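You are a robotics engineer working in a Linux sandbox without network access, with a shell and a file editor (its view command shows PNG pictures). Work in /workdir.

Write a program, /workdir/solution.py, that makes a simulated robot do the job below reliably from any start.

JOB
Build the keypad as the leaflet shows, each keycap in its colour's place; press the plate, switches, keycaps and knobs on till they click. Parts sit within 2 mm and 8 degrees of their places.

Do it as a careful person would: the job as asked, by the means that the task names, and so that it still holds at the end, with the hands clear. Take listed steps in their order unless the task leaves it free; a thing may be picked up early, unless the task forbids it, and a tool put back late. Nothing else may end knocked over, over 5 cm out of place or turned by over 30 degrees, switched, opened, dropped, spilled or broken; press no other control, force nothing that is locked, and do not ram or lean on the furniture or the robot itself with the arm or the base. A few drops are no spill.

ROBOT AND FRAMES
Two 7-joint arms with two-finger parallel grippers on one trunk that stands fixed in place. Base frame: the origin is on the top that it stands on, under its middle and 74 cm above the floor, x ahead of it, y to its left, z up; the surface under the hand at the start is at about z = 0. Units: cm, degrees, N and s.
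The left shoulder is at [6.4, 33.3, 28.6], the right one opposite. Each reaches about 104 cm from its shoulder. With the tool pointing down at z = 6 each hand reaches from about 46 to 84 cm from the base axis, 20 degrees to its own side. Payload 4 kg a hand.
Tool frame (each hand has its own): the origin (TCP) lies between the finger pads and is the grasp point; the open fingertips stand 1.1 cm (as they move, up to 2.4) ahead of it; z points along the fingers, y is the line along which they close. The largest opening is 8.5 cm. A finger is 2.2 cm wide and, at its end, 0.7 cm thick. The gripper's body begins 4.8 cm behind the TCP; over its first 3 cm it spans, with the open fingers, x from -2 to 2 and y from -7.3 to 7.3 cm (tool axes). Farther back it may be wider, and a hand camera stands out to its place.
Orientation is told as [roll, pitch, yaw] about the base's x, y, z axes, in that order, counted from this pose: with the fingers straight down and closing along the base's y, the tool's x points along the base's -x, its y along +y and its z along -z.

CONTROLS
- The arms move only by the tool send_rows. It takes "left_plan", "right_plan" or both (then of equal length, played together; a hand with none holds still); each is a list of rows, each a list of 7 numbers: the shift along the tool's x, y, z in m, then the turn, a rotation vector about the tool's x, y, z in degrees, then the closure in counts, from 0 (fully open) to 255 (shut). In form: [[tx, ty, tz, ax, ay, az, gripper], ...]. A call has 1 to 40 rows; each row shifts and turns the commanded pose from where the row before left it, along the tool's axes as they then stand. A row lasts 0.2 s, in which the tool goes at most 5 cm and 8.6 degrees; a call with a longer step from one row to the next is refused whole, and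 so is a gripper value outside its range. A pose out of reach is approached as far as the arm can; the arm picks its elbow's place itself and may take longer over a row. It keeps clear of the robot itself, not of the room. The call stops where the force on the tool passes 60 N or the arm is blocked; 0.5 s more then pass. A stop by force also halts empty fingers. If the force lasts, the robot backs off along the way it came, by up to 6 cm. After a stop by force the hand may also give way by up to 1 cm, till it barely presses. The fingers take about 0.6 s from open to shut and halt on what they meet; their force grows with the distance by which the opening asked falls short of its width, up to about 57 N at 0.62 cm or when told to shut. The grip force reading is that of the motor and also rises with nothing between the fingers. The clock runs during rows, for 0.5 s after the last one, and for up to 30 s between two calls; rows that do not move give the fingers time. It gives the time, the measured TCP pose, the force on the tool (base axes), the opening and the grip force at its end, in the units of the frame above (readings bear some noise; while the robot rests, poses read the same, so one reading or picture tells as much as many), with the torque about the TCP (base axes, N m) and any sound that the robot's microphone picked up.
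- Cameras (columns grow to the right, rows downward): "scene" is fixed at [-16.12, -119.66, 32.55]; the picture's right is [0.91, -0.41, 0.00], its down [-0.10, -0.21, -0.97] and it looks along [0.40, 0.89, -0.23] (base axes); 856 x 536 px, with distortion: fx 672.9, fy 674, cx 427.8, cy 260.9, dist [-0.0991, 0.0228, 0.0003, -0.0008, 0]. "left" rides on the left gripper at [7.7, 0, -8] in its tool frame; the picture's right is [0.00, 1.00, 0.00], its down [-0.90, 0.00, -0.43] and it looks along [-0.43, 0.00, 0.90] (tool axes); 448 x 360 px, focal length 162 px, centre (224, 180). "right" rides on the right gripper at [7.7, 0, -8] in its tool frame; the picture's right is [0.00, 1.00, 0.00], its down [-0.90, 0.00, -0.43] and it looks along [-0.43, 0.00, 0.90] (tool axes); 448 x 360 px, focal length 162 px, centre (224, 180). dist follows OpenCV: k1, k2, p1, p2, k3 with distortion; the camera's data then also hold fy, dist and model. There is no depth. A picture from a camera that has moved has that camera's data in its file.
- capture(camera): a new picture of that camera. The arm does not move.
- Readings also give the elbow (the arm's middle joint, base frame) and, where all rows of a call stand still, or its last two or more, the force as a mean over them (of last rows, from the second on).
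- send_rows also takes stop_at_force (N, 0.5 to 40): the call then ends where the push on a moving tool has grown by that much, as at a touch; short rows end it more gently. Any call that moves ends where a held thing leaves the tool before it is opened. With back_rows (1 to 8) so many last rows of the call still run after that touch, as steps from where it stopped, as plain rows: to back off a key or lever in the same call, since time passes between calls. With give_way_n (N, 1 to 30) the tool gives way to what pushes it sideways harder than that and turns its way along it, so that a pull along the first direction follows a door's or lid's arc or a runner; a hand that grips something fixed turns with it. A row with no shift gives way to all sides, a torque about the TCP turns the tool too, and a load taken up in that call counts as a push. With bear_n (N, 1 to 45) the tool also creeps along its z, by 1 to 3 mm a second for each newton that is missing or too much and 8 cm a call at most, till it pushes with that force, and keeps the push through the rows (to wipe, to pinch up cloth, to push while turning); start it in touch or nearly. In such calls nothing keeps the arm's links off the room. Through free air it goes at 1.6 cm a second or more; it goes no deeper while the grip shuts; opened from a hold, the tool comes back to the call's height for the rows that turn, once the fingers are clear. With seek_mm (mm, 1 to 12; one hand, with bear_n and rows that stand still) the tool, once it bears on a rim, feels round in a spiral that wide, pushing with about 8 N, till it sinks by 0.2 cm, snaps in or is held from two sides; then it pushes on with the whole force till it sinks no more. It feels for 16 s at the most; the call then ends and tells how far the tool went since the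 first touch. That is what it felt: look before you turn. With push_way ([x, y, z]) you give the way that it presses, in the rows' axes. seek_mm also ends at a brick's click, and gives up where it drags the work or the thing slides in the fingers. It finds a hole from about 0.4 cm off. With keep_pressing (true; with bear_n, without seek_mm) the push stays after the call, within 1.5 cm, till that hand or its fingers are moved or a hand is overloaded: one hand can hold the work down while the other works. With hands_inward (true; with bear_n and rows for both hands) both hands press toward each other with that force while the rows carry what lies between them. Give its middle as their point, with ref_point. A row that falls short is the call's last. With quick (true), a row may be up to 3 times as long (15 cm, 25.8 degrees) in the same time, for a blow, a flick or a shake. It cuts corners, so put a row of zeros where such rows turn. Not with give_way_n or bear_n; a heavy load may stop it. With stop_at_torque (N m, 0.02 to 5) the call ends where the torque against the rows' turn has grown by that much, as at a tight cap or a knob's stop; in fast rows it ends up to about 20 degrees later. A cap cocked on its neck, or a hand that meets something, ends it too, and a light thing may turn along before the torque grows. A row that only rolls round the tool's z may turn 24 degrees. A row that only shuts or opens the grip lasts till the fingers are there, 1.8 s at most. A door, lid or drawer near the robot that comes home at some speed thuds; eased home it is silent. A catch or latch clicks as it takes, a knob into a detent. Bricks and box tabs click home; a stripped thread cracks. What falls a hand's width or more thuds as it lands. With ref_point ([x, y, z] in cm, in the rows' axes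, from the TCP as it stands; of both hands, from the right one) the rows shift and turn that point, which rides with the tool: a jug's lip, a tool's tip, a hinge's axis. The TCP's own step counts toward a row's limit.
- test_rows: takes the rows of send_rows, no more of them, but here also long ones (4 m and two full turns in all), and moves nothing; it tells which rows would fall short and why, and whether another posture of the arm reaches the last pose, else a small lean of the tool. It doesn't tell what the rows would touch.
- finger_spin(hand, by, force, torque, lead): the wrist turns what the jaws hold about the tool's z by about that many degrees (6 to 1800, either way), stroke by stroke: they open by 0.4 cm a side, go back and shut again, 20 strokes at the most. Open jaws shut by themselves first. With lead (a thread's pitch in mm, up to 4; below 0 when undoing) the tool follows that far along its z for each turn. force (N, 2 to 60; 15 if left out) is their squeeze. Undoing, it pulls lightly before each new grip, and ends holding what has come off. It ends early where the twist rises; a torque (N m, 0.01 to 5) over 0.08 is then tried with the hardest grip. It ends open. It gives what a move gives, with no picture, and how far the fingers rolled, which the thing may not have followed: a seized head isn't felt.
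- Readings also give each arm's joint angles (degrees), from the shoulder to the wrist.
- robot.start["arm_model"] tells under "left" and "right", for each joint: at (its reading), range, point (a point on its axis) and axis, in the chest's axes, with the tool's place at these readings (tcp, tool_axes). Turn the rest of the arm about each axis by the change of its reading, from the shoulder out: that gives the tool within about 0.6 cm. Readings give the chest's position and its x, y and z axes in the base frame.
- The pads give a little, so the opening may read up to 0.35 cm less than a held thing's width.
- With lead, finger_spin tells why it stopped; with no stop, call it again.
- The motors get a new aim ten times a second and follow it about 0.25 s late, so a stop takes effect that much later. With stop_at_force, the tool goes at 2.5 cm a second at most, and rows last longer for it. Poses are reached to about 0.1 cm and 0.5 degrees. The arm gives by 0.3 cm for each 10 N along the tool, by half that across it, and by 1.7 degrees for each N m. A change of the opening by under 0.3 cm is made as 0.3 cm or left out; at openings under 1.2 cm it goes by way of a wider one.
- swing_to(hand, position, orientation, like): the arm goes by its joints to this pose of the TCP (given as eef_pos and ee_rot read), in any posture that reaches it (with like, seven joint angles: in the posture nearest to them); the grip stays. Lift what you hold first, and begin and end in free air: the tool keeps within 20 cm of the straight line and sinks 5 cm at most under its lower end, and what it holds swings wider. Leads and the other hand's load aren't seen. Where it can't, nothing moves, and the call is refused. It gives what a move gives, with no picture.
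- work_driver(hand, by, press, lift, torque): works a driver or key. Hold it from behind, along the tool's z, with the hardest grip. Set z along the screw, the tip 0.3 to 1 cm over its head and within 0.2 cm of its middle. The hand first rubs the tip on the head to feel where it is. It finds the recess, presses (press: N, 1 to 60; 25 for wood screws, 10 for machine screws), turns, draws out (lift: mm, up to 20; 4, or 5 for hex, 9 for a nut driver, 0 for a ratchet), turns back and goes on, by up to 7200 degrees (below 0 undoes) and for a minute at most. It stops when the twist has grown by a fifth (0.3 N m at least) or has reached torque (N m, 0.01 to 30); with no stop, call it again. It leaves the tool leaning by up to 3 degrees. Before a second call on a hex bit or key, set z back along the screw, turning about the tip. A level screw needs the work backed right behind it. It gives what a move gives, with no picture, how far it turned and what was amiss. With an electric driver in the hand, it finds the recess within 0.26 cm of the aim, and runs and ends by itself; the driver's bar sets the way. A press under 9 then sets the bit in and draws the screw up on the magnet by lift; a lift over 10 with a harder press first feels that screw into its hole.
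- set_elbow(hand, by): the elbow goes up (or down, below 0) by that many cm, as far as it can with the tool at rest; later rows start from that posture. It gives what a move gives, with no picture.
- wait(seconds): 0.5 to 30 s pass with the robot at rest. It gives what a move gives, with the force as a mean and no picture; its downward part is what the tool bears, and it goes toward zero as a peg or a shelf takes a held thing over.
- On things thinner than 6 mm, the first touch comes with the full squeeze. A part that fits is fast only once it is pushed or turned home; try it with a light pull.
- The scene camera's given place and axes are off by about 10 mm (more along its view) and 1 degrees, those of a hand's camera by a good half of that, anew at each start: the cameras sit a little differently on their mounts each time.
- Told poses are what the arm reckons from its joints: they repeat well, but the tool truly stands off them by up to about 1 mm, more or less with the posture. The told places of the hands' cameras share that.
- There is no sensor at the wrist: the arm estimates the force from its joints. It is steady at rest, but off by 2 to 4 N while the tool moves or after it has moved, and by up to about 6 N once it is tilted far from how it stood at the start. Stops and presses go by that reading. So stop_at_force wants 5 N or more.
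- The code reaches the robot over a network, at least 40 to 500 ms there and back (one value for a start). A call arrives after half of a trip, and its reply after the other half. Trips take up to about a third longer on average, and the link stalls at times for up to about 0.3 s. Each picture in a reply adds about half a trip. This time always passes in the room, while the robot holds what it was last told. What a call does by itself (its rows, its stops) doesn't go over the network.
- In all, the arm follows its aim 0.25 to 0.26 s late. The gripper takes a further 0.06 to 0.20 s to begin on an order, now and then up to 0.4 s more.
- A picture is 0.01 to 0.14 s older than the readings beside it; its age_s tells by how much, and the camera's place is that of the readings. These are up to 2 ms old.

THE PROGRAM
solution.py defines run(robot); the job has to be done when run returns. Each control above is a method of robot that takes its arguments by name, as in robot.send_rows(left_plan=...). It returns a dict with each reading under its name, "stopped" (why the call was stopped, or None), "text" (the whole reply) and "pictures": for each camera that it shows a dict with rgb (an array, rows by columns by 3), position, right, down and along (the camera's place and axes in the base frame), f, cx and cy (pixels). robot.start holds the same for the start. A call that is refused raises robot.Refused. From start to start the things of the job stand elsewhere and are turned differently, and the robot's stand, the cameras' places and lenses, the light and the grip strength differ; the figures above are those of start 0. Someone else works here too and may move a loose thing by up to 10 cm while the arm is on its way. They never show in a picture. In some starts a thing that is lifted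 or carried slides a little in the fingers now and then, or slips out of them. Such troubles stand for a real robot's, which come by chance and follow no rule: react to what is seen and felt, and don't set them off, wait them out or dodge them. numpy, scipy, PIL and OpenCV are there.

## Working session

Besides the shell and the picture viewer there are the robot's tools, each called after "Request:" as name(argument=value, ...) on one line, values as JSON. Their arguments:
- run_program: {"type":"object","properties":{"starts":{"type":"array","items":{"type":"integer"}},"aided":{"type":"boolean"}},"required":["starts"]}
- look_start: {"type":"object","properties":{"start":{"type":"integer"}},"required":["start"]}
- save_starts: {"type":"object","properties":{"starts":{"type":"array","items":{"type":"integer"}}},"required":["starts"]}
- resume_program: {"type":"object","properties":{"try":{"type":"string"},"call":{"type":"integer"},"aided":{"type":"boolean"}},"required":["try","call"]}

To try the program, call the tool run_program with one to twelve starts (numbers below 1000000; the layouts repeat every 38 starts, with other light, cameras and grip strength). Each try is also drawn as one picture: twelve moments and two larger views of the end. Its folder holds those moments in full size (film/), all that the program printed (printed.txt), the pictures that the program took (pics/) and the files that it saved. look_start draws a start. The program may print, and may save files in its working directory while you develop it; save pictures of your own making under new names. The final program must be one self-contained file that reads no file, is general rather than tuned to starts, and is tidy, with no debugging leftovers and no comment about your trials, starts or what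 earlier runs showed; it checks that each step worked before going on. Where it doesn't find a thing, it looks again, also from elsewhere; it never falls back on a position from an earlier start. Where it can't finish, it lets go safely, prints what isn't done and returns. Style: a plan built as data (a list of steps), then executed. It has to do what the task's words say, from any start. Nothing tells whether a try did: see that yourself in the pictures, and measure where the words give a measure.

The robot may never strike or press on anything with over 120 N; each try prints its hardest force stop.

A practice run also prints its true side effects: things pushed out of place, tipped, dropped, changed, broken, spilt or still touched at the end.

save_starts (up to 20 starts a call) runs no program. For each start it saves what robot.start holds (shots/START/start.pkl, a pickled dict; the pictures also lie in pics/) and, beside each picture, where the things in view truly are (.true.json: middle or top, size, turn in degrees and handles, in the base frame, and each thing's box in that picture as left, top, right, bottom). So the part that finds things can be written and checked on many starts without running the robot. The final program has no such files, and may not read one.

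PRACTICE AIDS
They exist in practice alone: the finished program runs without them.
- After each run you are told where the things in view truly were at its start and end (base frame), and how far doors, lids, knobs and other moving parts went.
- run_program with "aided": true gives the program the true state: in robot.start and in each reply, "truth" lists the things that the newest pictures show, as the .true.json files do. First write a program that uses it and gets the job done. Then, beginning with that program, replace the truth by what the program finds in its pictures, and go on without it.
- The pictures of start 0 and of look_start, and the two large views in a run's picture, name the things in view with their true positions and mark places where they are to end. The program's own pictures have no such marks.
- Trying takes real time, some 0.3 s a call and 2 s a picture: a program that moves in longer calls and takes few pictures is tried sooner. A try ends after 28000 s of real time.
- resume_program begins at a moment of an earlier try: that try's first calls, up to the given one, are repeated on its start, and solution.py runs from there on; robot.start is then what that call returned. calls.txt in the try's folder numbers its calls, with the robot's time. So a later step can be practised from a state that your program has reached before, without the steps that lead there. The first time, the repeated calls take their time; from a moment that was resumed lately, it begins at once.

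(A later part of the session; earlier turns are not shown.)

View /workdir/tmp/a.png

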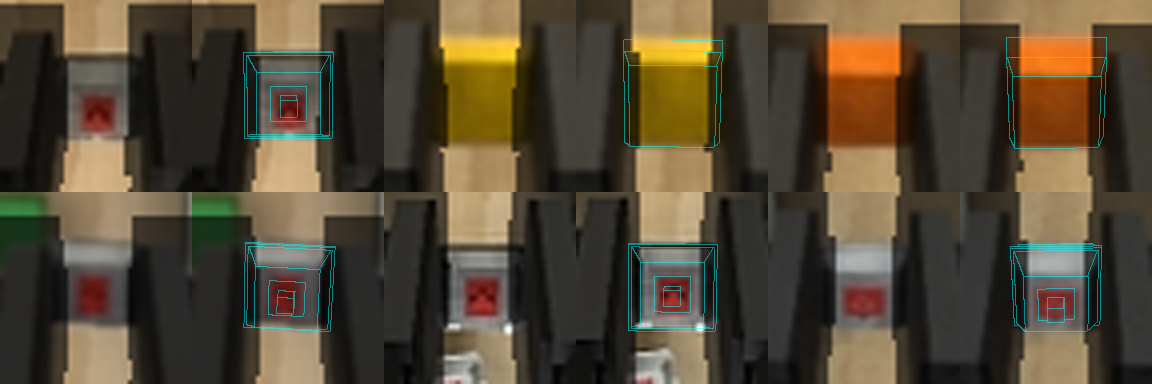

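```bash
cd /workdir && ls && wc -l src/*.py
```

```text
__pycache__
crops.py
d2.py
dev.py
ed.py
kin0.py
lg
mk.sh
mkcal.py
pics
py
runs
shots
solution.py
src
start0
t1.py
t10.py
t11.py
t12.py
t13.py
t14.py
t15.py
t16.py
t17.py
t18.py
t19.py
t2.py
t20.py
t21.py
t22.py
t23.py
t24.py
t25.py
t26.py
t3.py
t30.py
t31.py
t32.py
t33.py
t34.py
t35.py
t36.py
t37.py
t4.py
t5.py
t6.py
t7.py
t8.py
t9.py
tab.py
tab2.py
tipview.py
tmp
v1.py
v2.py
v3.py
    18 src/00_head.py
   141 src/10_geom.py
   372 src/20_arm.py
   296 src/30_edges.py
   261 src/40_parts.py
   356 src/50_bench.py
   266 src/60_grasps.py
   448 src/70_job.py
    25 src/x1.py
    15 src/x2.py
    32 src/x3.py
    35 src/x4.py
    12 src/x5.py
    34 src/x6.py
    35 src/x7.py
    57 src/x_base.py
    54 src/x_env.py
    26 src/y1.py
    41 src/y_lab.py
    95 src/z_debug.py
  2619 total
```

```bash
cd /workdir && cat src/00_head.py src/10_geom.py src/20_arm.py
```

```text
"""Builds the keypad of the leaflet with two arms and their hand cameras.

Lengths are in cm, angles in degrees, poses are 4 x 4 matrices in the base frame.
"""
import functools
import itertools
from dataclasses import dataclass, field

import cv2
import numpy as np
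from scipy import ndimage
from scipy.spatial.transform import Rotation


class Trouble(Exception):
    """A step can't be done the way it was begun."""


# ---------------------------------------------------------------- geometry

X, Y, Z = np.eye(3)
DOWN = np.diag([-1.0, 1.0, -1.0])       # the tool's axes with the fingers straight down


def unit(v):
    v = np.asarray(v, float)
    return v / np.linalg.norm(v, axis=-1, keepdims=True)


def spin(vector):
    """The rotation matrix of a rotation vector in radians."""
    return cv2.Rodrigues(np.asarray(vector, float).reshape(3, 1))[0]


def turn(axis, degrees):
    return spin(unit(axis) * np.radians(degrees))


def rotvec(R):
    return Rotation.from_matrix(R).as_rotvec()


def degrees_of(cosine):
    return np.degrees(np.arccos(np.clip(cosine, -1, 1)))


def angle(a, b):
    return degrees_of(unit(a) @ unit(b))


def pose(position=(0, 0, 0), R=np.eye(3)):
    T = np.eye(4)
    T[:3, :3], T[:3, 3] = R, position
    return T


def inverse(T):
    return pose(-T[:3, :3].T @ T[:3, 3], T[:3, :3].T)


def apply(T, points):
    return np.asarray(points, float) @ T[:3, :3].T + T[:3, 3]


def shifted(T, by):
    return pose(T[:3, 3] + by, T[:3, :3])


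def nudged(T, step):
    """T shifted by step[:3] and turned about its origin by step[3:] (radians), in the outer frame."""
    return pose(T[:3, 3] + step[:3], spin(step[3:]) @ T[:3, :3])


def difference(A, B):
    """The step that nudges B into A."""
    return np.r_[A[:3, 3] - B[:3, 3], rotvec(A[:3, :3] @ B[:3, :3].T)]


def apart(A, B):
    """Distance and angle between two poses."""
    step = difference(A, B)
    return np.linalg.norm(step[:3]), np.degrees(np.linalg.norm(step[3:]))


def heading(v):
    return np.degrees(np.arctan2(v[1], v[0]))


def corners(low, high):
    return np.array(list(itertools.product(*zip(low, high))), float)


class Box:
    """An obstacle between two corners that are given in a frame; a radius rounds its upright edges."""

    def __init__(self, frame, low, high, radius=0.0):
        self.pose, self.half = frame @ pose(np.add(low, high) / 2), np.abs(np.subtract(high, low)) / 2
        self.radius, self.corners = radius, apply(frame, corners(low, high))

    def distance(self, points):
        d = np.abs((points - self.pose[:3, 3]) @ self.pose[:3, :3]) - self.half
        a, b, up = d[:, 0] + self.radius, d[:, 1] + self.radius, d[:, 2]
        side = np.hypot(np.maximum(a, 0), np.maximum(b, 0)) + np.minimum(np.maximum(a, b), 0) - self.radius
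        return np.hypot(np.maximum(side, 0), np.maximum(up, 0)) + np.minimum(np.maximum(side, up), 0)

    def entry(self, eye, rays):
        """How far along each ray from eye the box begins; infinite where the ray misses it."""
        eye, rays = (eye - self.pose[:3, 3]) @ self.pose[:3, :3], rays @ self.pose[:3, :3] + 1e-9
        ends = np.stack([(-self.half - eye) / rays, (self.half - eye) / rays])
        enter, leave = ends.min(0).max(-1), ends.max(0).min(-1)
        return np.where((enter < leave) & (leave > 0), enter, np.inf)


def rod(a, b, radius):
    along = unit(b - a)
    side = unit(np.cross(along, X if abs(along[0]) < 0.9 else Y))
    frame = pose(a, np.c_[side, np.cross(along, side), along])
    return Box(frame, (-radius, -radius, -radius / 2), (radius, radius, np.linalg.norm(b - a) + radius / 2), radius)


def skin(low, high, spacing):
    """Points on the faces of a box."""
    ticks = [np.linspace(a, b, int(np.ceil((b - a) / spacing)) + 1) for a, b in zip(low, high)]
    points = np.stack(np.meshgrid(*ticks), -1).reshape(-1, 3)
    return points[(np.isclose(points, low) | np.isclose(points, high)).any(1)]


class Room:
    """A set of obstacles."""

    def __init__(self, things):
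        self.things = list(things)
        self.low = np.array([thing.corners.min(0) for thing in self.things]).reshape(-1, 3)
        self.high = np.array([thing.corners.max(0) for thing in self.things]).reshape(-1, 3)

    def distance(self, points, far=2.0):
        """How far each point lies from the nearest obstacle, up to far."""
        flat = points.reshape(-1, 3)
        gaps = np.full(len(flat), far)
        if len(flat):
            near = (flat.min(0) - self.high < far).all(1) & (self.low - flat.max(0) < far).all(1)
            for i in np.flatnonzero(near):
                gaps = np.minimum(gaps, self.things[i].distance(flat))
        return gaps.reshape(points.shape[:-1])

    def gap(self, points, far=2.0):
        return self.distance(points, far).min(initial=far)

    def hides(self, eye, points, slack):
        """Which points lie more than slack behind an obstacle, as seen from eye."""
        hidden = np.zeros(len(points), bool)
        if len(points):
            ends = np.vstack([points, eye])
            rays, lengths = unit(points - eye), np.linalg.norm(points - eye, axis=1)
            for i in np.flatnonzero((ends.min(0) < self.high).all(1) & (self.low < ends.max(0)).all(1)):
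                hidden |= self.things[i].entry(eye, rays) < lengths - slack
        return hidden


# ---------------------------------------------------------------- the arms

def tip_reach(opening):
    """How far the fingertips stand ahead of the TCP: the fingers swing on 5.7 cm links."""
    return 2.45 - 5.715 + np.sqrt(5.715 ** 2 - (opening / 2 - 0.485) ** 2)


def mirrored(points):
    return np.vstack([points, points * (1, -1, 1)])


@functools.lru_cache(None)
def finger_points(opening):
    """Points on both finger pads, in the tool frame."""
    tip, inner = tip_reach(opening), opening / 2
    return mirrored(skin((-1.1, inner, tip - 3.2), (1.1, inner + 0.75, tip), 0.4))


@functools.lru_cache(None)
def palm_points(opening):
    """Points on the gripper behind the pads, its fittings and the hand's camera, in the tool frame."""
    tip, inner = tip_reach(opening), opening / 2
    pivot, joint = np.array([0, 3.06, -8.3]), np.array([0, inner + 2.52, tip - 5.1])
    knuckle = pivot + 3.18 * turn(X, -56.2) @ unit(joint - pivot)
    bars = [np.linspace(a, b, 7)[:, None] + skin((-1.4, -0.45, -0.45), (1.4, 0.45, 0.45), 1.4)
            for a, b in ((pivot, knuckle), (knuckle, joint), (joint, np.array([0, inner + 0.7, tip - 3.3])))]
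    links = np.vstack([*np.vstack(bars), skin((-2.0, inner, -8.0), (2.0, inner + 1.4, tip - 3.8), 1.0)])
    return np.vstack([mirrored(links), skin((-3.8, -4.2, -14.2), (3.8, 4.2, -8.0), 2.1),
                      skin((-5.5, -2.0, -11.0), (-3.8, 2.0, -8.0), 1.4),
                      skin((3.8, -5.0, -17.0), (7.6, 5.0, -14.2), 1.7),
                      skin((6.6, -1.4, -10.6), (9.8, 1.4, -7.3), 1.1)])


def facing(yaw, lean=0.0, side=0.0):
    """The tool's axes with its camera toward the heading yaw, and the wrist leaning away from the camera."""
    return turn(Z, yaw + 180) @ turn(Y, lean) @ turn(X, side) @ DOWN


NOTHING = np.empty((0, 3))
EYE = np.array([7.7, 0.0, -8.0])        # the hand's camera in the tool frame
SIGHTS = np.array([turn(Y, -ahead) @ turn(X, aside) @ Z for ahead, aside in (    # clear of the open fingers
    (48, 0), (28, 0), (10, 0), (-8, 0), (-6, 32), (-6, -32), (16, 30), (16, -30))])
STANCES = np.array([facing(yaw, lean, side) for yaw in range(0, 360, 15)
                    for lean in (-25, -12, 0, 12, 25) for side in (-15, 0, 15)])


class Chain:
    """The kinematics of one arm; joint angles are in radians."""

    MARGIN = np.radians([8, 8, 8, 2.0, 20, 8, 10])
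    SPAN = (25.3, 72.6)         # how near to and how far from the shoulder the wrist works

    def __init__(self, model, chest):
        self.at = np.radians(model["at"])
        self.low, self.high = np.radians(model["range"]).T
        self.points = np.array(model["point"]) + chest
        self.axes = unit(model["axis"])
        self.tool = pose(np.array(model["tcp"]) + chest,
                         Rotation.from_matrix(np.array(model["tool_axes"]).T).as_matrix())
        self.shoulder = np.r_[self.points[0, :2], self.points[1, 2]]
        self.upper = np.linalg.norm(self.points[3] - self.points[1])
        self.fore = np.linalg.norm(self.points[5] - self.points[3])
        self.hand = np.linalg.norm(self.tool[:3, 3] - self.points[5])
        _, _, axes = self.forward(np.zeros(7))
        self.sense = np.sign(axes.sum(1))       # each joint's way round, with the arm upright

    def forward(self, q):
        """The tool's pose, and a point and the direction of each joint's axis."""
        R, t = np.eye(3), np.zeros(3)
        points, axes = np.empty((7, 3)), np.empty((7, 3))
        for i, (point, axis) in enumerate(zip(self.points, self.axes)):
            points[i], axes[i] = R @ point + t, R @ axis
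            R = R @ spin(axis * (q[i] - self.at[i]))
            t = points[i] - R @ point
        return pose(t, R) @ self.tool, points, axes

    def step(self, q, T, free=np.ones(7)):
        """The smallest change of the free joints toward a pose, and the error before it."""
        now, points, axes = self.forward(q)
        J = np.vstack([np.cross(axes, now[:3, 3] - points).T / 100, axes.T]) * free
        error = difference(T, now) * (0.01, 0.01, 0.01, 1, 1, 1)
        return q + J.T @ np.linalg.solve(J @ J.T + 1e-6 * np.eye(6), error), np.linalg.norm(error)

    def comfortable(self, q):
        """Clear of the joints' ends, and of a straight elbow or wrist."""
        inside = np.all(q > self.low + self.MARGIN) and np.all(q < self.high - self.MARGIN)
        return inside and q[3] > np.radians(16) and q[5] > np.radians(11)

    def solve(self, T):
        """A comfortable posture for a pose, or None. Near the end of the hand's roll the elbow swings aside to help."""
        q = self.posture(T, 0)
        if q is not None and abs(q[6]) > self.high[6] - self.MARGIN[6]:
            q = min((self.posture(T, swivel) for swivel in (16, -16)), key=lambda q: np.inf if q is None else abs(q[6]))
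        return q if q is not None and self.comfortable(q) else None

    def posture(self, T, swivel):
        """The elbow-up posture for a pose, with the upper arm rolled by swivel, or None."""
        reach = T[:3, 3] - self.hand * T[:3, 2] - self.shoulder
        span = np.linalg.norm(reach)
        bend = (span ** 2 - self.upper ** 2 - self.fore ** 2) / (2 * self.upper * self.fore)
        if not np.cos(self.high[3]) < bend < 0.98:
            return None
        bend, roll = np.arccos(bend), np.radians(swivel)
        out, side = self.fore * np.sin(bend) * np.array([np.cos(roll), np.sin(roll)])
        level = np.linalg.norm(reach[:2])
        if abs(side) >= level:
            return None
        pan = np.arctan2(reach[1], reach[0]) - np.arcsin(side / level)
        lift = (np.arctan2(np.sqrt(level ** 2 - side ** 2), reach[2])
                - np.arctan2(out, self.upper + self.fore * np.cos(bend)))
        W = (spin(Z * pan) @ spin(Y * lift) @ spin(Z * roll) @ spin(Y * bend)).T @ T[:3, :3] @ turn(Z, 180)
        q = self.sense * [pan, lift, roll, bend, np.arctan2(W[1, 2], W[0, 2]),
                          np.arccos(np.clip(W[2, 2], -1, 1)), np.arctan2(W[2, 1], -W[2, 0])]
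        for _ in range(8):
            q, error = self.step(q, T, np.array([1, 1, 0, 1, 1, 1, 1]))
            if error < 2e-4:
                return q
        return None

    def span(self, T):
        return np.linalg.norm(T[:3, 3] - self.hand * T[:3, 2] - self.shoulder)

    def within(self, T):
        """T, drawn in or out where it would take the wrist out of its reach."""
        reach = T[:3, 3] - self.hand * T[:3, 2] - self.shoulder
        level = np.sqrt(max(np.clip(np.linalg.norm(reach), *self.SPAN) ** 2 - reach[2] ** 2, 1.0))
        return shifted(T, unit(reach * (1, 1, 0)) * (level - np.linalg.norm(reach[:2])))

    def raised(self, T, height):
        return T if T[2, 3] >= height else self.within(shifted(T, Z * (height - T[2, 3])))

    def follow(self, q, poses):
        """The postures in which the arm runs through poses, or None where it can't."""
        postures = []
        for T in poses:
            for _ in range(3):
                q, error = self.step(q, T)
            if error > 1e-3 or np.any(q < self.low + 0.01) or np.any(q > self.high - 0.01):
                return None
            postures.append(q)
        return postures

    def links(self, q):
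        """The shoulder, elbow, wrist and flange."""
        _, points, _ = self.forward(q)
        return self.shoulder, points[3], points[5], points[6]


def between(A, B, step, degrees=7.5):
    """Poses on the straight way from A (left out) to B."""
    distance, turned = apart(A, B)
    count = max(1, int(np.ceil(max(distance / step, turned / degrees))))
    return [nudged(A, difference(B, A) * (i + 1) / count) for i in range(count)]


class Hand:
    """One arm with its gripper and camera."""

    LINK = 5.0          # the radius of the arm's links
    BERTH = 0.8         # how much wider the robot takes its own body to be
    WIDE = 8.5          # the largest opening

    def __init__(self, robot, name, park):
        self.robot, self.name, self.park = robot, name, park
        self.chain = Chain(robot.start["arm_model"][name], np.array(robot.start["chest position"]))
        self.clicks = 0                 # how many parts it has heard snapping home
        self.read(robot.start)
        self.aim = self.pose            # the commanded pose
        self.counts = 0
        self.load = NOTHING             # points on what it holds, in the tool frame
        self.mount = np.eye(4)          # the camera's true pose in the frame of its told one
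        self.calibrated = False
        self.chance = np.random.default_rng(0)

    def read(self, reply):
        def get(key):
            return np.array(reply[f"{self.name}_{key}"], float)
        self.pose = pose(get("eef_pos"), Rotation.from_euler("xyz", get("ee_rot"), True).as_matrix() @ DOWN)
        self.q = np.radians(get("joint angles"))
        self.force, self.opening = get("wrist_force"), float(get("width"))
        self.listen(reply)

    def listen(self, reply):
        self.clicks += any(line.startswith("heard") and ("snap" in line or "click" in line)
                           for line in reply["text"].splitlines())

    def picture(self):
        reply = self.robot.capture(camera=self.name)
        self.listen(reply)
        return reply["pictures"][self.name]

    def body(self, parked=False):
        """The arm as obstacles for the other one."""
        T, q = (self.park, self.chain.solve(self.park)) if parked else (self.pose, self.q)
        joints = self.chain.links(q)
        return [Box(T, (-6.5, -8.3, -17), (11, 8.3, 3.5))] + [
            rod(a, b, self.LINK + self.BERTH) for a, b in zip(joints, joints[1:])]

    def bulk_gap(self, T, q, room, opening):
        """The least gap between the room and the arm without its finger pads."""
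        shoulder, elbow, wrist, flange = self.chain.links(q)
        arm = np.vstack([np.linspace(shoulder, elbow, 9)[4:], np.linspace(elbow, wrist, 10),
                         np.linspace(wrist, flange, 7)])
        return min(room.gap(apply(T, palm_points(round(opening, 1)))), room.gap(arm, self.LINK + 2) - self.LINK)

    def gap(self, T, q, room, opening=None):
        """The least gap between the room and the arm with its load."""
        opening = self.opening if opening is None else opening
        tips = np.vstack([finger_points(round(opening, 1)), self.load])
        return min(room.gap(apply(T, tips)), self.bulk_gap(T, q, room, opening))

    def miss(self, T):
        """How far the fingertips or the load stand from where T would have them."""
        points = np.vstack([Z * tip_reach(self.opening), self.load])
        return np.linalg.norm(apply(self.pose, points) - apply(T, points), axis=1).max()

    def send(self, poses, **options):
        """Runs one row for each pose; tells why it stopped, if it did."""
        for first in range(0, len(poses), 40):
            rows = []
            for T in poses[first:first + 40]:
                move = inverse(self.aim) @ T
                rows.append([*map(float, np.r_[move[:3, 3] / 100, np.degrees(rotvec(move[:3, :3]))]), self.counts])
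                self.aim = T
            reply = self.robot.send_rows(**{f"{self.name}_plan": rows}, **options)
            self.read(reply)
            if reply["stopped"] or "out of reach" in reply["text"]:
                self.aim = self.pose
                return reply["stopped"] or f"the {self.name} arm falls short"
        return None

    def run(self, poses):
        """Runs through free air. The arm lands a little at random, so its aim is learnt over several landings."""
        stopped = self.send(poses + poses[-1:])
        if stopped:
            raise Trouble(stopped)
        distance, turned = apart(self.pose, self.aim)
        share = 1.0 if distance > 0.2 or turned > 0.8 else 0.5
        self.aim = nudged(self.aim, share * difference(self.pose, self.aim))

    def line(self, T, step=2.0):
        self.run(between(self.aim, T, step))

    def reach(self, T, tolerance, step=1.0):
        """Goes straight to T, and lands again until it stands within the tolerance."""
        self.line(T, step)
        for _ in range(4):
            if self.miss(T) < tolerance:
                break
            self.run([shifted(T, 0.3 * Z), T])
        if self.miss(T) > tolerance + 0.2:
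            raise Trouble(f"the {self.name} hand falls short of its aim")

    def feel(self, T, force, step):
        """Goes straight toward T until it touches something. Tells whether it did."""
        return self.send(between(self.aim, T, step) + [T], stop_at_force=force) is not None

    def bear(self, force, **options):
        """Pushes straight down with a force."""
        return self.send([self.aim] * 6, bear_n=force, push_way=(-self.aim[2, :3]).tolist(), **options)

    def ease(self):
        """Ends a push: it has taken the commanded pose deeper than the tool."""
        for _ in range(3):
            if self.force[2] < 5:
                break
            self.bear(1.5)
        self.aim = self.pose

    def grip(self, opening):
        counts = int(np.clip(round(255 * (1 - opening / self.WIDE)), 0, 255))
        if counts != self.counts:
            self.counts = counts
            self.send([self.aim])

    def route(self, goal, room, q_goal=None, margin=0.5):
        """A dense way to goal that is clear of the room, as legs: straight, or up, across by the joints and down."""
        q_goal = self.chain.solve(goal) if q_goal is None else q_goal
        if q_goal is None:
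            return None
        need = min(margin, self.gap(self.aim, self.q, room) - 0.1, self.gap(goal, q_goal, room) - 0.1)

        def clear(way, postures, need):
            return all(self.gap(way[i], postures[i], room) >= need for i in self.chance.permutation(len(way)))

        def across(*stations, need):
            legs = [np.linspace(a, b, int(np.abs(b - a).max() / np.radians(2.5)) + 2)[1:]
                    for a, b in zip(stations, stations[1:])]
            ways = [[self.chain.forward(q)[0] for q in leg] for leg in legs]
            return ways if clear(sum(ways, []), np.vstack(legs), need) else None

        if np.abs(q_goal - self.q).max() < np.radians(50):
            way = between(self.aim, goal, 1.0, 4.0)
            postures = self.chain.follow(self.q, way)
            if postures is not None and clear(way, postures, need):
                return [way]
        ends = []
        for height in (7.5, 9.0, 12.0, 16.0, 21.0, 27.0):
            tops = [self.chain.raised(T, height) for T in (self.aim, goal)]
            rise, descent = between(self.aim, tops[0], 1.5), between(goal, tops[1], 1.5)
            up, down = self.chain.follow(self.q, rise), self.chain.follow(q_goal, descent)
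            if up is not None and down is not None and clear(rise + descent, up + down, need):
                wanted = min(margin + 0.7, self.gap(tops[0], up[-1], room) - 0.1, self.gap(tops[1], down[-1], room) - 0.1)
                ends.append((rise, up[-1], wanted, down[-1], descent[::-1] + [goal]))
                ways = across(up[-1], down[-1], need=wanted)
                if ways:
                    return [rise, *ways, ends[-1][4]]
        for scatter, (rise, up, wanted, down, descent) in zip(np.linspace(5, 35, 150), itertools.cycle(ends)):
            via = up + (down - up) * self.chance.uniform() + self.chance.normal(0, np.radians(scatter), 7)
            via[2] = 0
            ways = self.chain.comfortable(via) and across(up, via, down, need=wanted)
            if ways:
                return [rise, *ways, descent]
        return None

    def follow(self, legs):
        """Runs along legs in long rows. The elbow drifts sideways on the way, and is raised again at times."""
        rows, last, turned = [], self.aim, 0.0
        for leg in legs:
            for T, ahead in zip(leg, leg[1:] + [None]):
                if ahead is not None and np.all(np.less(apart(last, ahead), (3.5, 7.5))):
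                    continue
                if max(apart(last, T)) > 0.02:
                    turned += apart(last, T)[1]
                    rows += between(last, T, 3.5) + [T] * (ahead is None)
                    last = T
                if turned > 100:
                    self.run(rows)
                    self.raise_elbow()
                    rows, last, turned = [], self.aim, 0.0
        if rows:
            self.run(rows[:-1] or rows)
        self.raise_elbow()

    def raise_elbow(self):
        q = self.chain.solve(self.pose)
        if abs(self.q[2] - (0 if q is None else q[2])) > np.radians(22):
            rise = 20 if q is None else self.chain.links(q)[1][2] - self.chain.links(self.q)[1][2]
            if rise > 0.5:
                self.read(self.robot.set_elbow(hand=self.name, by=float(min(rise, 20))))

    def travel(self, goal, room, q_goal=None):
        legs = self.route(goal, room, q_goal)
        if legs is None:
            raise Trouble(f"the {self.name} hand finds no free way")
        self.follow(legs)

    def viewpoints(self, target, distance, cost, room, blinds):
        """Rated poses clear of the room from which the camera sees target past the blinds, the best first.

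        cost(ways, stances) rates the unit vectors from target to the camera, and the tool's axes.
        """
        stances = np.repeat(STANCES, len(SIGHTS), 0)
        ways = -np.einsum("nij,nj->ni", stances, np.tile(SIGHTS, (len(STANCES), 1)))
        turned = degrees_of((np.einsum("nij,ij->n", stances, self.aim[:3, :3]) - 1) / 2)
        ranges = np.array([1.0, 1.12, 1.25, 1.45, 1.7])[:, None]
        rating = cost(ways, stances) + 0.2 * turned + 0.35 * degrees_of(-stances[:, 2, 2]) + 40 * ranges
        eyes = target + distance * ranges[..., None] * ways
        spans = np.linalg.norm(eyes - stances @ (EYE + self.chain.hand * Z) - self.chain.shoulder, axis=-1)
        rating[(spans < self.chain.SPAN[0]) | (spans > self.chain.SPAN[1])] = np.inf
        order = np.argsort(rating, None)[:np.isfinite(rating).sum()]
        for first in range(0, min(len(order), 6000), 300):
            k, i = np.unravel_index(order[first:first + 300], rating.shape)
            places = eyes[k, i] - stances[i] @ EYE
            axis = places[:, None] - np.array([-1, 6, 12, 22, 31])[:, None] * stances[i, None, :, 2]
            free = (room.distance(axis, 6) > (1.5, 3.5, 4.5, 5.5, 5.5)).all(1)
            sight = target + np.linspace(0.15, 1, 12)[:, None] * (eyes[k, i] - target)[:, None]
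            for n in np.flatnonzero(free & (blinds.distance(sight) > 0.6).all(1)):
                T = pose(places[n], stances[i[n]])
                q = self.chain.solve(T)
                if q is not None and min(self.gap(T, q, room, opening) for opening in (self.WIDE, 2.0)) > 0.6:
                    yield rating[k[n], i[n]], T
```

```bash
cd /workdir && cat src/30_edges.py
```

```text
# ---------------------------------------------------------------- pictures, and the long flat parts in them

def spread(shift, degrees):
    """The covariance of a pose step."""
    return np.diag(np.r_[np.broadcast_to(shift, 3), np.radians(np.broadcast_to(degrees, 3))] ** 2)


def lever(arm):
    """Maps a pose step about one point to the same step about the point at arm from it."""
    M = np.eye(6)
    M[:3, 3:] = np.cross(np.eye(3), arm).T
    return M


def sample(image, pixels):
    grid = np.asarray(pixels, np.float32)
    flat = grid.reshape(-1, 2)
    width = 512
    padded = np.zeros((-(-len(flat) // width) * width, 2), np.float32)
    padded[:len(flat)] = flat
    values = cv2.remap(image, padded.reshape(-1, width, 2), None, cv2.INTER_LINEAR)
    return values.reshape(len(padded), -1)[:len(flat)].reshape(grid.shape[:-1] + image.shape[2:])


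def blurred(image, sigma):
    return cv2.GaussianBlur(image, (0, 0), sigma).reshape(image.shape)


def ramp(values, none, full):
    return np.clip((values - none) / (full - none), 0, 1)


# Hues as directions from grey, in the plane of log(red / green) and log(blue / green); wood lies a short way
# out between orange and yellow.
HUES = {"red": -3, "orange": -52, "yellow": -83, "green": -141, "blue": 131, "purple": 61}
WOOD = np.float32([0.13, -0.2])
TINTS = ["wood", "white", "black", *HUES]


def tints(rgb, free):
    """How much each pixel looks like each of TINTS, and how light it is, judged against the wood round it."""
    def chroma(logs):
        return logs[..., (0, 2)] - logs[..., 1:2]

    logs = np.log(blurred(rgb, 0.6) + 0.03)
    tone = chroma(logs)
    warm = (free > 0) & (np.abs(tone - (0.15, -0.3)) < (0.2, 0.22)).all(2) & (logs.mean(2) > -1.7)
    usual = np.median(tone[warm], 0) if warm.any() else WOOD
    wood = np.float32((free > 0) & (np.linalg.norm(tone - usual, axis=2) < 0.11) & (logs.mean(2) > -1.9))
    sums = cv2.resize(np.dstack([logs * wood[..., None], wood]), None, fx=0.25, fy=0.25, interpolation=cv2.INTER_AREA)
    sums = cv2.resize(blurred(sums, 3) + 0.02 * blurred(sums, 12) + 1e-4 * sums.mean((0, 1)), wood.shape[::-1])
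    logs = logs - sums[..., :3] / (sums[..., 3:] + 1e-12)
    tone, light = chroma(logs) + WOOD, logs.mean(2)
    strength, hue = np.linalg.norm(tone, axis=2), np.degrees(np.arctan2(tone[..., 1], tone[..., 0]))
    foreign = np.linalg.norm(tone - WOOD, axis=2)
    colours = [ramp(np.abs((hue - middle + 180) % 360 - 180), wide + 4, wide - 4) * ramp(strength, 0.14, 0.3)
               * ramp(foreign, 0.16, 0.34) for middle, wide in zip(HUES.values(), (27, 17, 17, 38, 36, 32))]
    colourful = np.max(colours, 0)
    black = ramp(light, -0.45, -0.95) * (1 - colourful * ramp(strength, 0.4, 0.6))
    white = ramp(logs[..., 2] - logs[..., 0], 0.1, 0.22) * (1 - colourful) * (1 - black)
    return np.dstack([ramp(foreign, 0.22, 0.1) * (1 - black) * (1 - white), white, black,
                      *(colour * (1 - black) for colour in colours)]).astype(np.float32), light


class Shot:
    """A picture of a hand camera."""

    def __init__(self, hand):
        picture = hand.picture()
        self.hand, self.opening = hand, hand.opening
        self.rgb = np.asarray(picture["rgb"], np.float32) / 255
        self.f, self.centre = picture["f"], np.array([picture["cx"], picture["cy"]]) - 0.5
        axes = Rotation.from_matrix(np.c_[picture["right"], picture["down"], picture["along"]]).as_matrix()
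        self.told = pose(picture["position"], axes)
        self.tool = hand.pose
        self.free = self.unhidden()
        self.tints, self.light = tints(self.rgb, self.free)

    @property
    def camera(self):
        return self.told @ self.hand.mount

    def project(self, points):
        local = apply(inverse(self.camera), points)
        return self.f * local[..., :2] / np.maximum(local[..., 2:], 0.5) + self.centre

    def rays(self, pixels):
        local = (np.asarray(pixels, float) - self.centre) / self.f
        return unit(np.concatenate([local, np.ones_like(local[..., :1])], -1) @ self.camera[:3, :3].T)

    def flow(self, points, pivot):
        """How the pixels of points move with a pose step about pivot (n x 2 x 6)."""
        camera = self.camera
        local = apply(inverse(camera), points)
        slope = np.zeros((len(points), 2, 3))
        slope[:, 0, 0] = slope[:, 1, 1] = 1
        slope[:, :, 2] = -local[:, :2] / local[:, 2:]
        shift = (slope * (self.f / local[:, 2, None, None])) @ camera[:3, :3].T
        return np.concatenate([shift, np.cross((points - pivot)[:, None], shift)], 2)

    def unhidden(self):
        """1 where the picture shows the room, 0 at its rim and where it may show the gripper."""
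        free = np.zeros(self.rgb.shape[:2], np.uint8)
        free[2:-2, 2:-2] = 1
        tip, inner = tip_reach(self.opening), self.opening / 2
        pieces = [skin((-1.1, inner, tip - 4), (1.1, inner + 0.75, tip), 9),
                  skin((-1.4, inner, tip - 5), (1.4, inner + 1.9, tip - 3.4), 9),
                  skin((-2, inner, -5.5), (2, inner + 5, tip - 4.6), 9), skin((-2, 0, -6), (2, 7.3, -4.8), 9)]
        for piece in pieces:
            for side in (1, -1):
                pixels = self.project(apply(self.tool, piece * (1, side, 1)))
                cv2.fillConvexPoly(free, cv2.convexHull(np.round(pixels).astype(np.int32)), 0)
        slack = 2 if self.hand.calibrated else 9
        return cv2.erode(free, np.ones((2 * slack + 1,) * 2, np.uint8), borderValue=1).astype(np.float32)

    def sees(self, points):
        ahead = apply(inverse(self.camera), points)[..., 2] > 1
        return ahead & (sample(self.free, self.project(points)) > 0.99)

    def doubt(self, pivot):
        """The covariance, about pivot, that the error of the told pose adds to what this picture tells."""
        arm = lever(pivot - self.camera[:3, 3])
        return arm @ (spread(0.03, 0.06) if self.hand.calibrated else spread(0.6, 0.7)) @ arm.T


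@dataclass
class Rim:
    """Points on an outline of a flat part. Walls go down from top to foot; normals point out of the stuff."""
    points: np.ndarray
    normals: np.ndarray
    top: float
    foot: float
    contrast: tuple             # the mix of red, green and blue that grows along the normals
    wall: str                   # where the wall shows, the edge to use: "top", "foot" or "none"


def oblong(centre, half, corner, spacing, hole=False):
    """Points and normals on the straight sides of a rectangle."""
    points, normals = [], []
    for axis, sign in itertools.product((0, 1), (1, -1)):
        length = half[1 - axis] - corner
        normal, along = np.eye(2)[axis] * sign, np.eye(2)[1 - axis]
        gap = spacing if length > 3 else min(spacing, 0.2)
        for t in np.linspace(-length, length, int(2 * length / gap) + 2):
            points.append(centre + normal * half[axis] + along * t)
            normals.append(-normal if hole else normal)
    return np.array(points), np.array(normals)


def round_hole(centre, radius):
    ring = np.array([(np.cos(a), np.sin(a)) for a in np.radians(np.arange(15, 360, 30))])
    return centre + radius * ring, -ring


def joined(outlines):
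    return [np.vstack(part) for part in zip(*outlines)]


# The frame of each long part lies in the middle of its underside, with y along its length.
KEYS = np.arange(2.5, -3, -1) * 2.1         # along the row, from the leaflet's left to its right
SHAFTS = (8.2, -8.2)
PINS = (10.0, -10.0)
CASE_HEIGHT, BOARD_HEIGHT, PLATE_HEIGHT = 1.2, 0.16, 0.52
DARKER, BRIGHTER = (-0.33, -0.34, -0.33), (0.33, 0.34, 0.33)

RIMS = {
    "circuit board": [
        Rim(*oblong((0, 0), (2.2, 10.7), 0.45, 0.35), BOARD_HEIGHT, 0, (1, -0.7, 0), "foot"),
        Rim(*joined(round_hole((0, y), 0.245) for y in KEYS), BOARD_HEIGHT, 0, DARKER, "top")],
    "plate": [
        Rim(*oblong((0, 0), (2.3, 10.8), 0.55, 0.35), PLATE_HEIGHT, 0, (0.5, 0, -1), "none"),
        Rim(*joined(oblong((0, y), (0.71, 0.71), 0.2, 0.25, True) for y in KEYS), PLATE_HEIGHT, 0, DARKER, "none"),
        Rim(*joined(oblong((0, y), (0.68, 0.68), 0.2, 0.25, True) for y in SHAFTS), PLATE_HEIGHT, 0, DARKER, "none")],
    "case": [
        Rim(*oblong((0, 0), (2.3, 10.8), 0.55, 0.35), CASE_HEIGHT, 0.2, (1, 0, -0.3), "foot"),
        Rim(*oblong((0, 0), (1.5, 8.5), 0.3, 0.35, True), CASE_HEIGHT, 0.3, DARKER, "top")],
}


def rim_edges(shot, T, rims, reach, blind):
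    """Looks for the rims within reach (px) of where T puts them.

    Gives their points, their normals in the picture, how far off each edge lies, and how clear it is.
    """
    steps = np.arange(-reach - 1, reach + 1.01, 0.5)
    eye = apply(inverse(T), shot.camera[:3, 3])
    found = []
    for rim in rims:
        wall = np.einsum("ij,ij->i", eye[:2] - rim.points, rim.normals) / max(eye[2] - rim.top, 0.1)
        local = np.c_[rim.points, np.where((wall > 0) & (rim.wall == "foot"), rim.foot, rim.top)]
        points, out = apply(T, local), np.c_[rim.normals, np.zeros(len(local))] @ T[:3, :3].T
        pixels = shot.project(points)
        along = unit(shot.project(points + 0.01 * np.cross(T[:3, 2], out)) - pixels + 1e-9)
        normal = shot.project(points + 0.01 * out) - pixels + 1e-9
        normal = unit(normal - along * np.einsum("ij,ij->i", normal, along)[:, None])
        use = shot.sees(points) & ((wall < 0.03) | (rim.wall != "none")) & ~blind(points)
        lines = pixels[use, None] + steps[:, None] * normal[use, None]
        if not use.any():
            continue
        channel = shot.rgb @ np.float32(rim.contrast)
        profile = sum(sample(channel, lines + k * along[use, None]) for k in (-0.6, 0, 0.6)) / 3
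        slope = profile[:, 2:] - profile[:, :-2]
        best = 1 + np.argmax((slope * np.exp(-0.5 * (steps[1:-1] / reach) ** 2))[:, 1:-1], 1)
        left, peak, right = (slope[np.arange(len(best)), best + k] for k in (-1, 0, 1))
        offset = steps[1 + best] + 0.25 * np.clip((right - left) / np.maximum(2 * peak - left - right, 1e-6), -2, 2)
        found.append((points[use], normal[use], offset, np.clip((peak - 0.012) / 0.05, 0, 1)))
    return [np.concatenate(part) for part in zip(*found)]


@dataclass
class Sighting:
    """What one picture tells of a part: its pose, the information on it, and the share that matched."""
    shot: Shot
    pose: np.ndarray
    information: np.ndarray
    match: float

    def weight(self):
        """The information, less what the error of the told camera pose takes away."""
        H = self.information
        return H @ np.linalg.inv(np.eye(6) + self.shot.doubt(self.pose[:3, 3]) @ H)


def sight_rims(shot, name, guess, doubt, blind=lambda points: np.zeros(len(points), bool)):
    """Fits a long part to one picture, from a guess with that covariance."""
    prior = np.linalg.inv(doubt + shot.doubt(guess[:3, 3]))
    depth = np.linalg.norm(guess[:3, 3] - shot.camera[:3, 3])
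    reach = max(2.5, 2.0 * np.sqrt(np.linalg.inv(prior)[0, 0]) * shot.f / depth)
    T, H, pull, match = guess, np.zeros((6, 6)), np.zeros(6), 0.0
    for reach in np.maximum(2.0, reach * 0.65 ** np.arange(8)):
        edges = rim_edges(shot, T, RIMS[name], round(2 * reach) / 2, blind)
        if not edges or len(edges[0]) < 20:
            return Sighting(shot, guess, np.zeros((6, 6)), 0.0)
        points, normal, offset, clear = edges
        J = np.einsum("ni,nij->nj", normal, shot.flow(points, T[:3, 3]))
        step = np.zeros(6)
        for width in np.linspace(reach, reach / 3, 5):
            weight = clear / (1 + ((offset - J @ step) / width) ** 2) ** 2 / (0.2 * reach) ** 2
            H = J.T @ (J * weight[:, None])
            step = np.linalg.solve(H + prior, J.T @ (weight * offset) + prior @ difference(guess, T))
        pull = J.T @ (weight * (offset - J @ step))
        match = np.mean((np.abs(offset - J @ step) < 0.7) & (clear > 0.2))
        T = nudged(T, step)
    return Sighting(shot, nudged(T, np.linalg.solve(H + prior / 100, pull)), H, match)


def find_rims(shot, name, guess, doubt):
    """As sight_rims; from a rough guess it tries several places along the part, since its holes repeat."""
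    rough = (doubt + shot.doubt(guess[:3, 3]))[1, 1] > 0.3 ** 2
    return max((sight_rims(shot, name, guess @ pose(Y * along), doubt) for along in (
        (0, -0.6, 0.6, -1.2, 1.2) if rough else (0,))), key=lambda sighting: sighting.match)


def fuse(sightings, guess, doubt):
    """The pose that agrees best with sightings and with a guess of that covariance."""
    H, pull = np.linalg.inv(doubt), np.zeros(6)
    for s in sightings:
        H, pull = H + s.weight(), pull + s.weight() @ difference(s.pose, guess)
    return nudged(guess, np.linalg.solve(H, pull))


def calibrate(hand, shots, poses, doubts):
    """Finds how a camera sits on its hand, and with it the poses of the long parts, from several sides."""
    names = list(poses)
    guesses, poses = dict(poses), dict(poses)
    for _ in range(3):
        H = np.zeros((6 + 6 * len(names),) * 2)
        pull = np.zeros(len(H))
        H[:6, :6] = np.linalg.inv(spread((0.6, 0.6, 1.2), 0.8))
        pull[:6] = H[:6, :6] @ difference(np.eye(4), hand.mount)
        sightings = [(k, find_rims(shot, name, poses[name], spread(0.1, 0.3) if hand.calibrated else doubts[name]))
                     for shot in shots for k, name in enumerate(names)]
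        sightings = [(k, s) for k, s in sightings if s.match > 0.55]
        hand.calibrated = True
        for k, name in enumerate(names):
            own = slice(6 + 6 * k, 12 + 6 * k)
            H[own, own] = np.linalg.inv(doubts[name])
            pull[own] = H[own, own] @ difference(guesses[name], poses[name])
        rows = []
        for k, s in sightings:
            J = np.zeros((6, len(H)))
            J[:, 6 + 6 * k:12 + 6 * k] = np.eye(6)
            J[:, :6] = -lever(s.pose[:3, 3] - s.shot.camera[:3, 3]) @ np.kron(np.eye(2), s.shot.told[:3, :3])
            rows.append((J, s.weight(), difference(s.pose, poses[names[k]])))
        trust = np.ones(len(rows))
        for _ in range(6):
            step = np.linalg.solve(H + sum(t * J.T @ W @ J for t, (J, W, _) in zip(trust, rows)),
                                   pull + sum(t * J.T @ W @ r for t, (J, W, r) in zip(trust, rows)))
            misfit = np.array([(r - J @ step) @ W @ (r - J @ step) for J, W, r in rows])
            trust = 1 / (1 + misfit / 20)
        hand.mount = nudged(hand.mount, step[:6])
        for k, name in enumerate(names):
            poses[name] = nudged(poses[name], step[6 + 6 * k:12 + 6 * k])
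    return poses, [s for (_, s), t in zip(sightings, trust) if t > 0.3]
```

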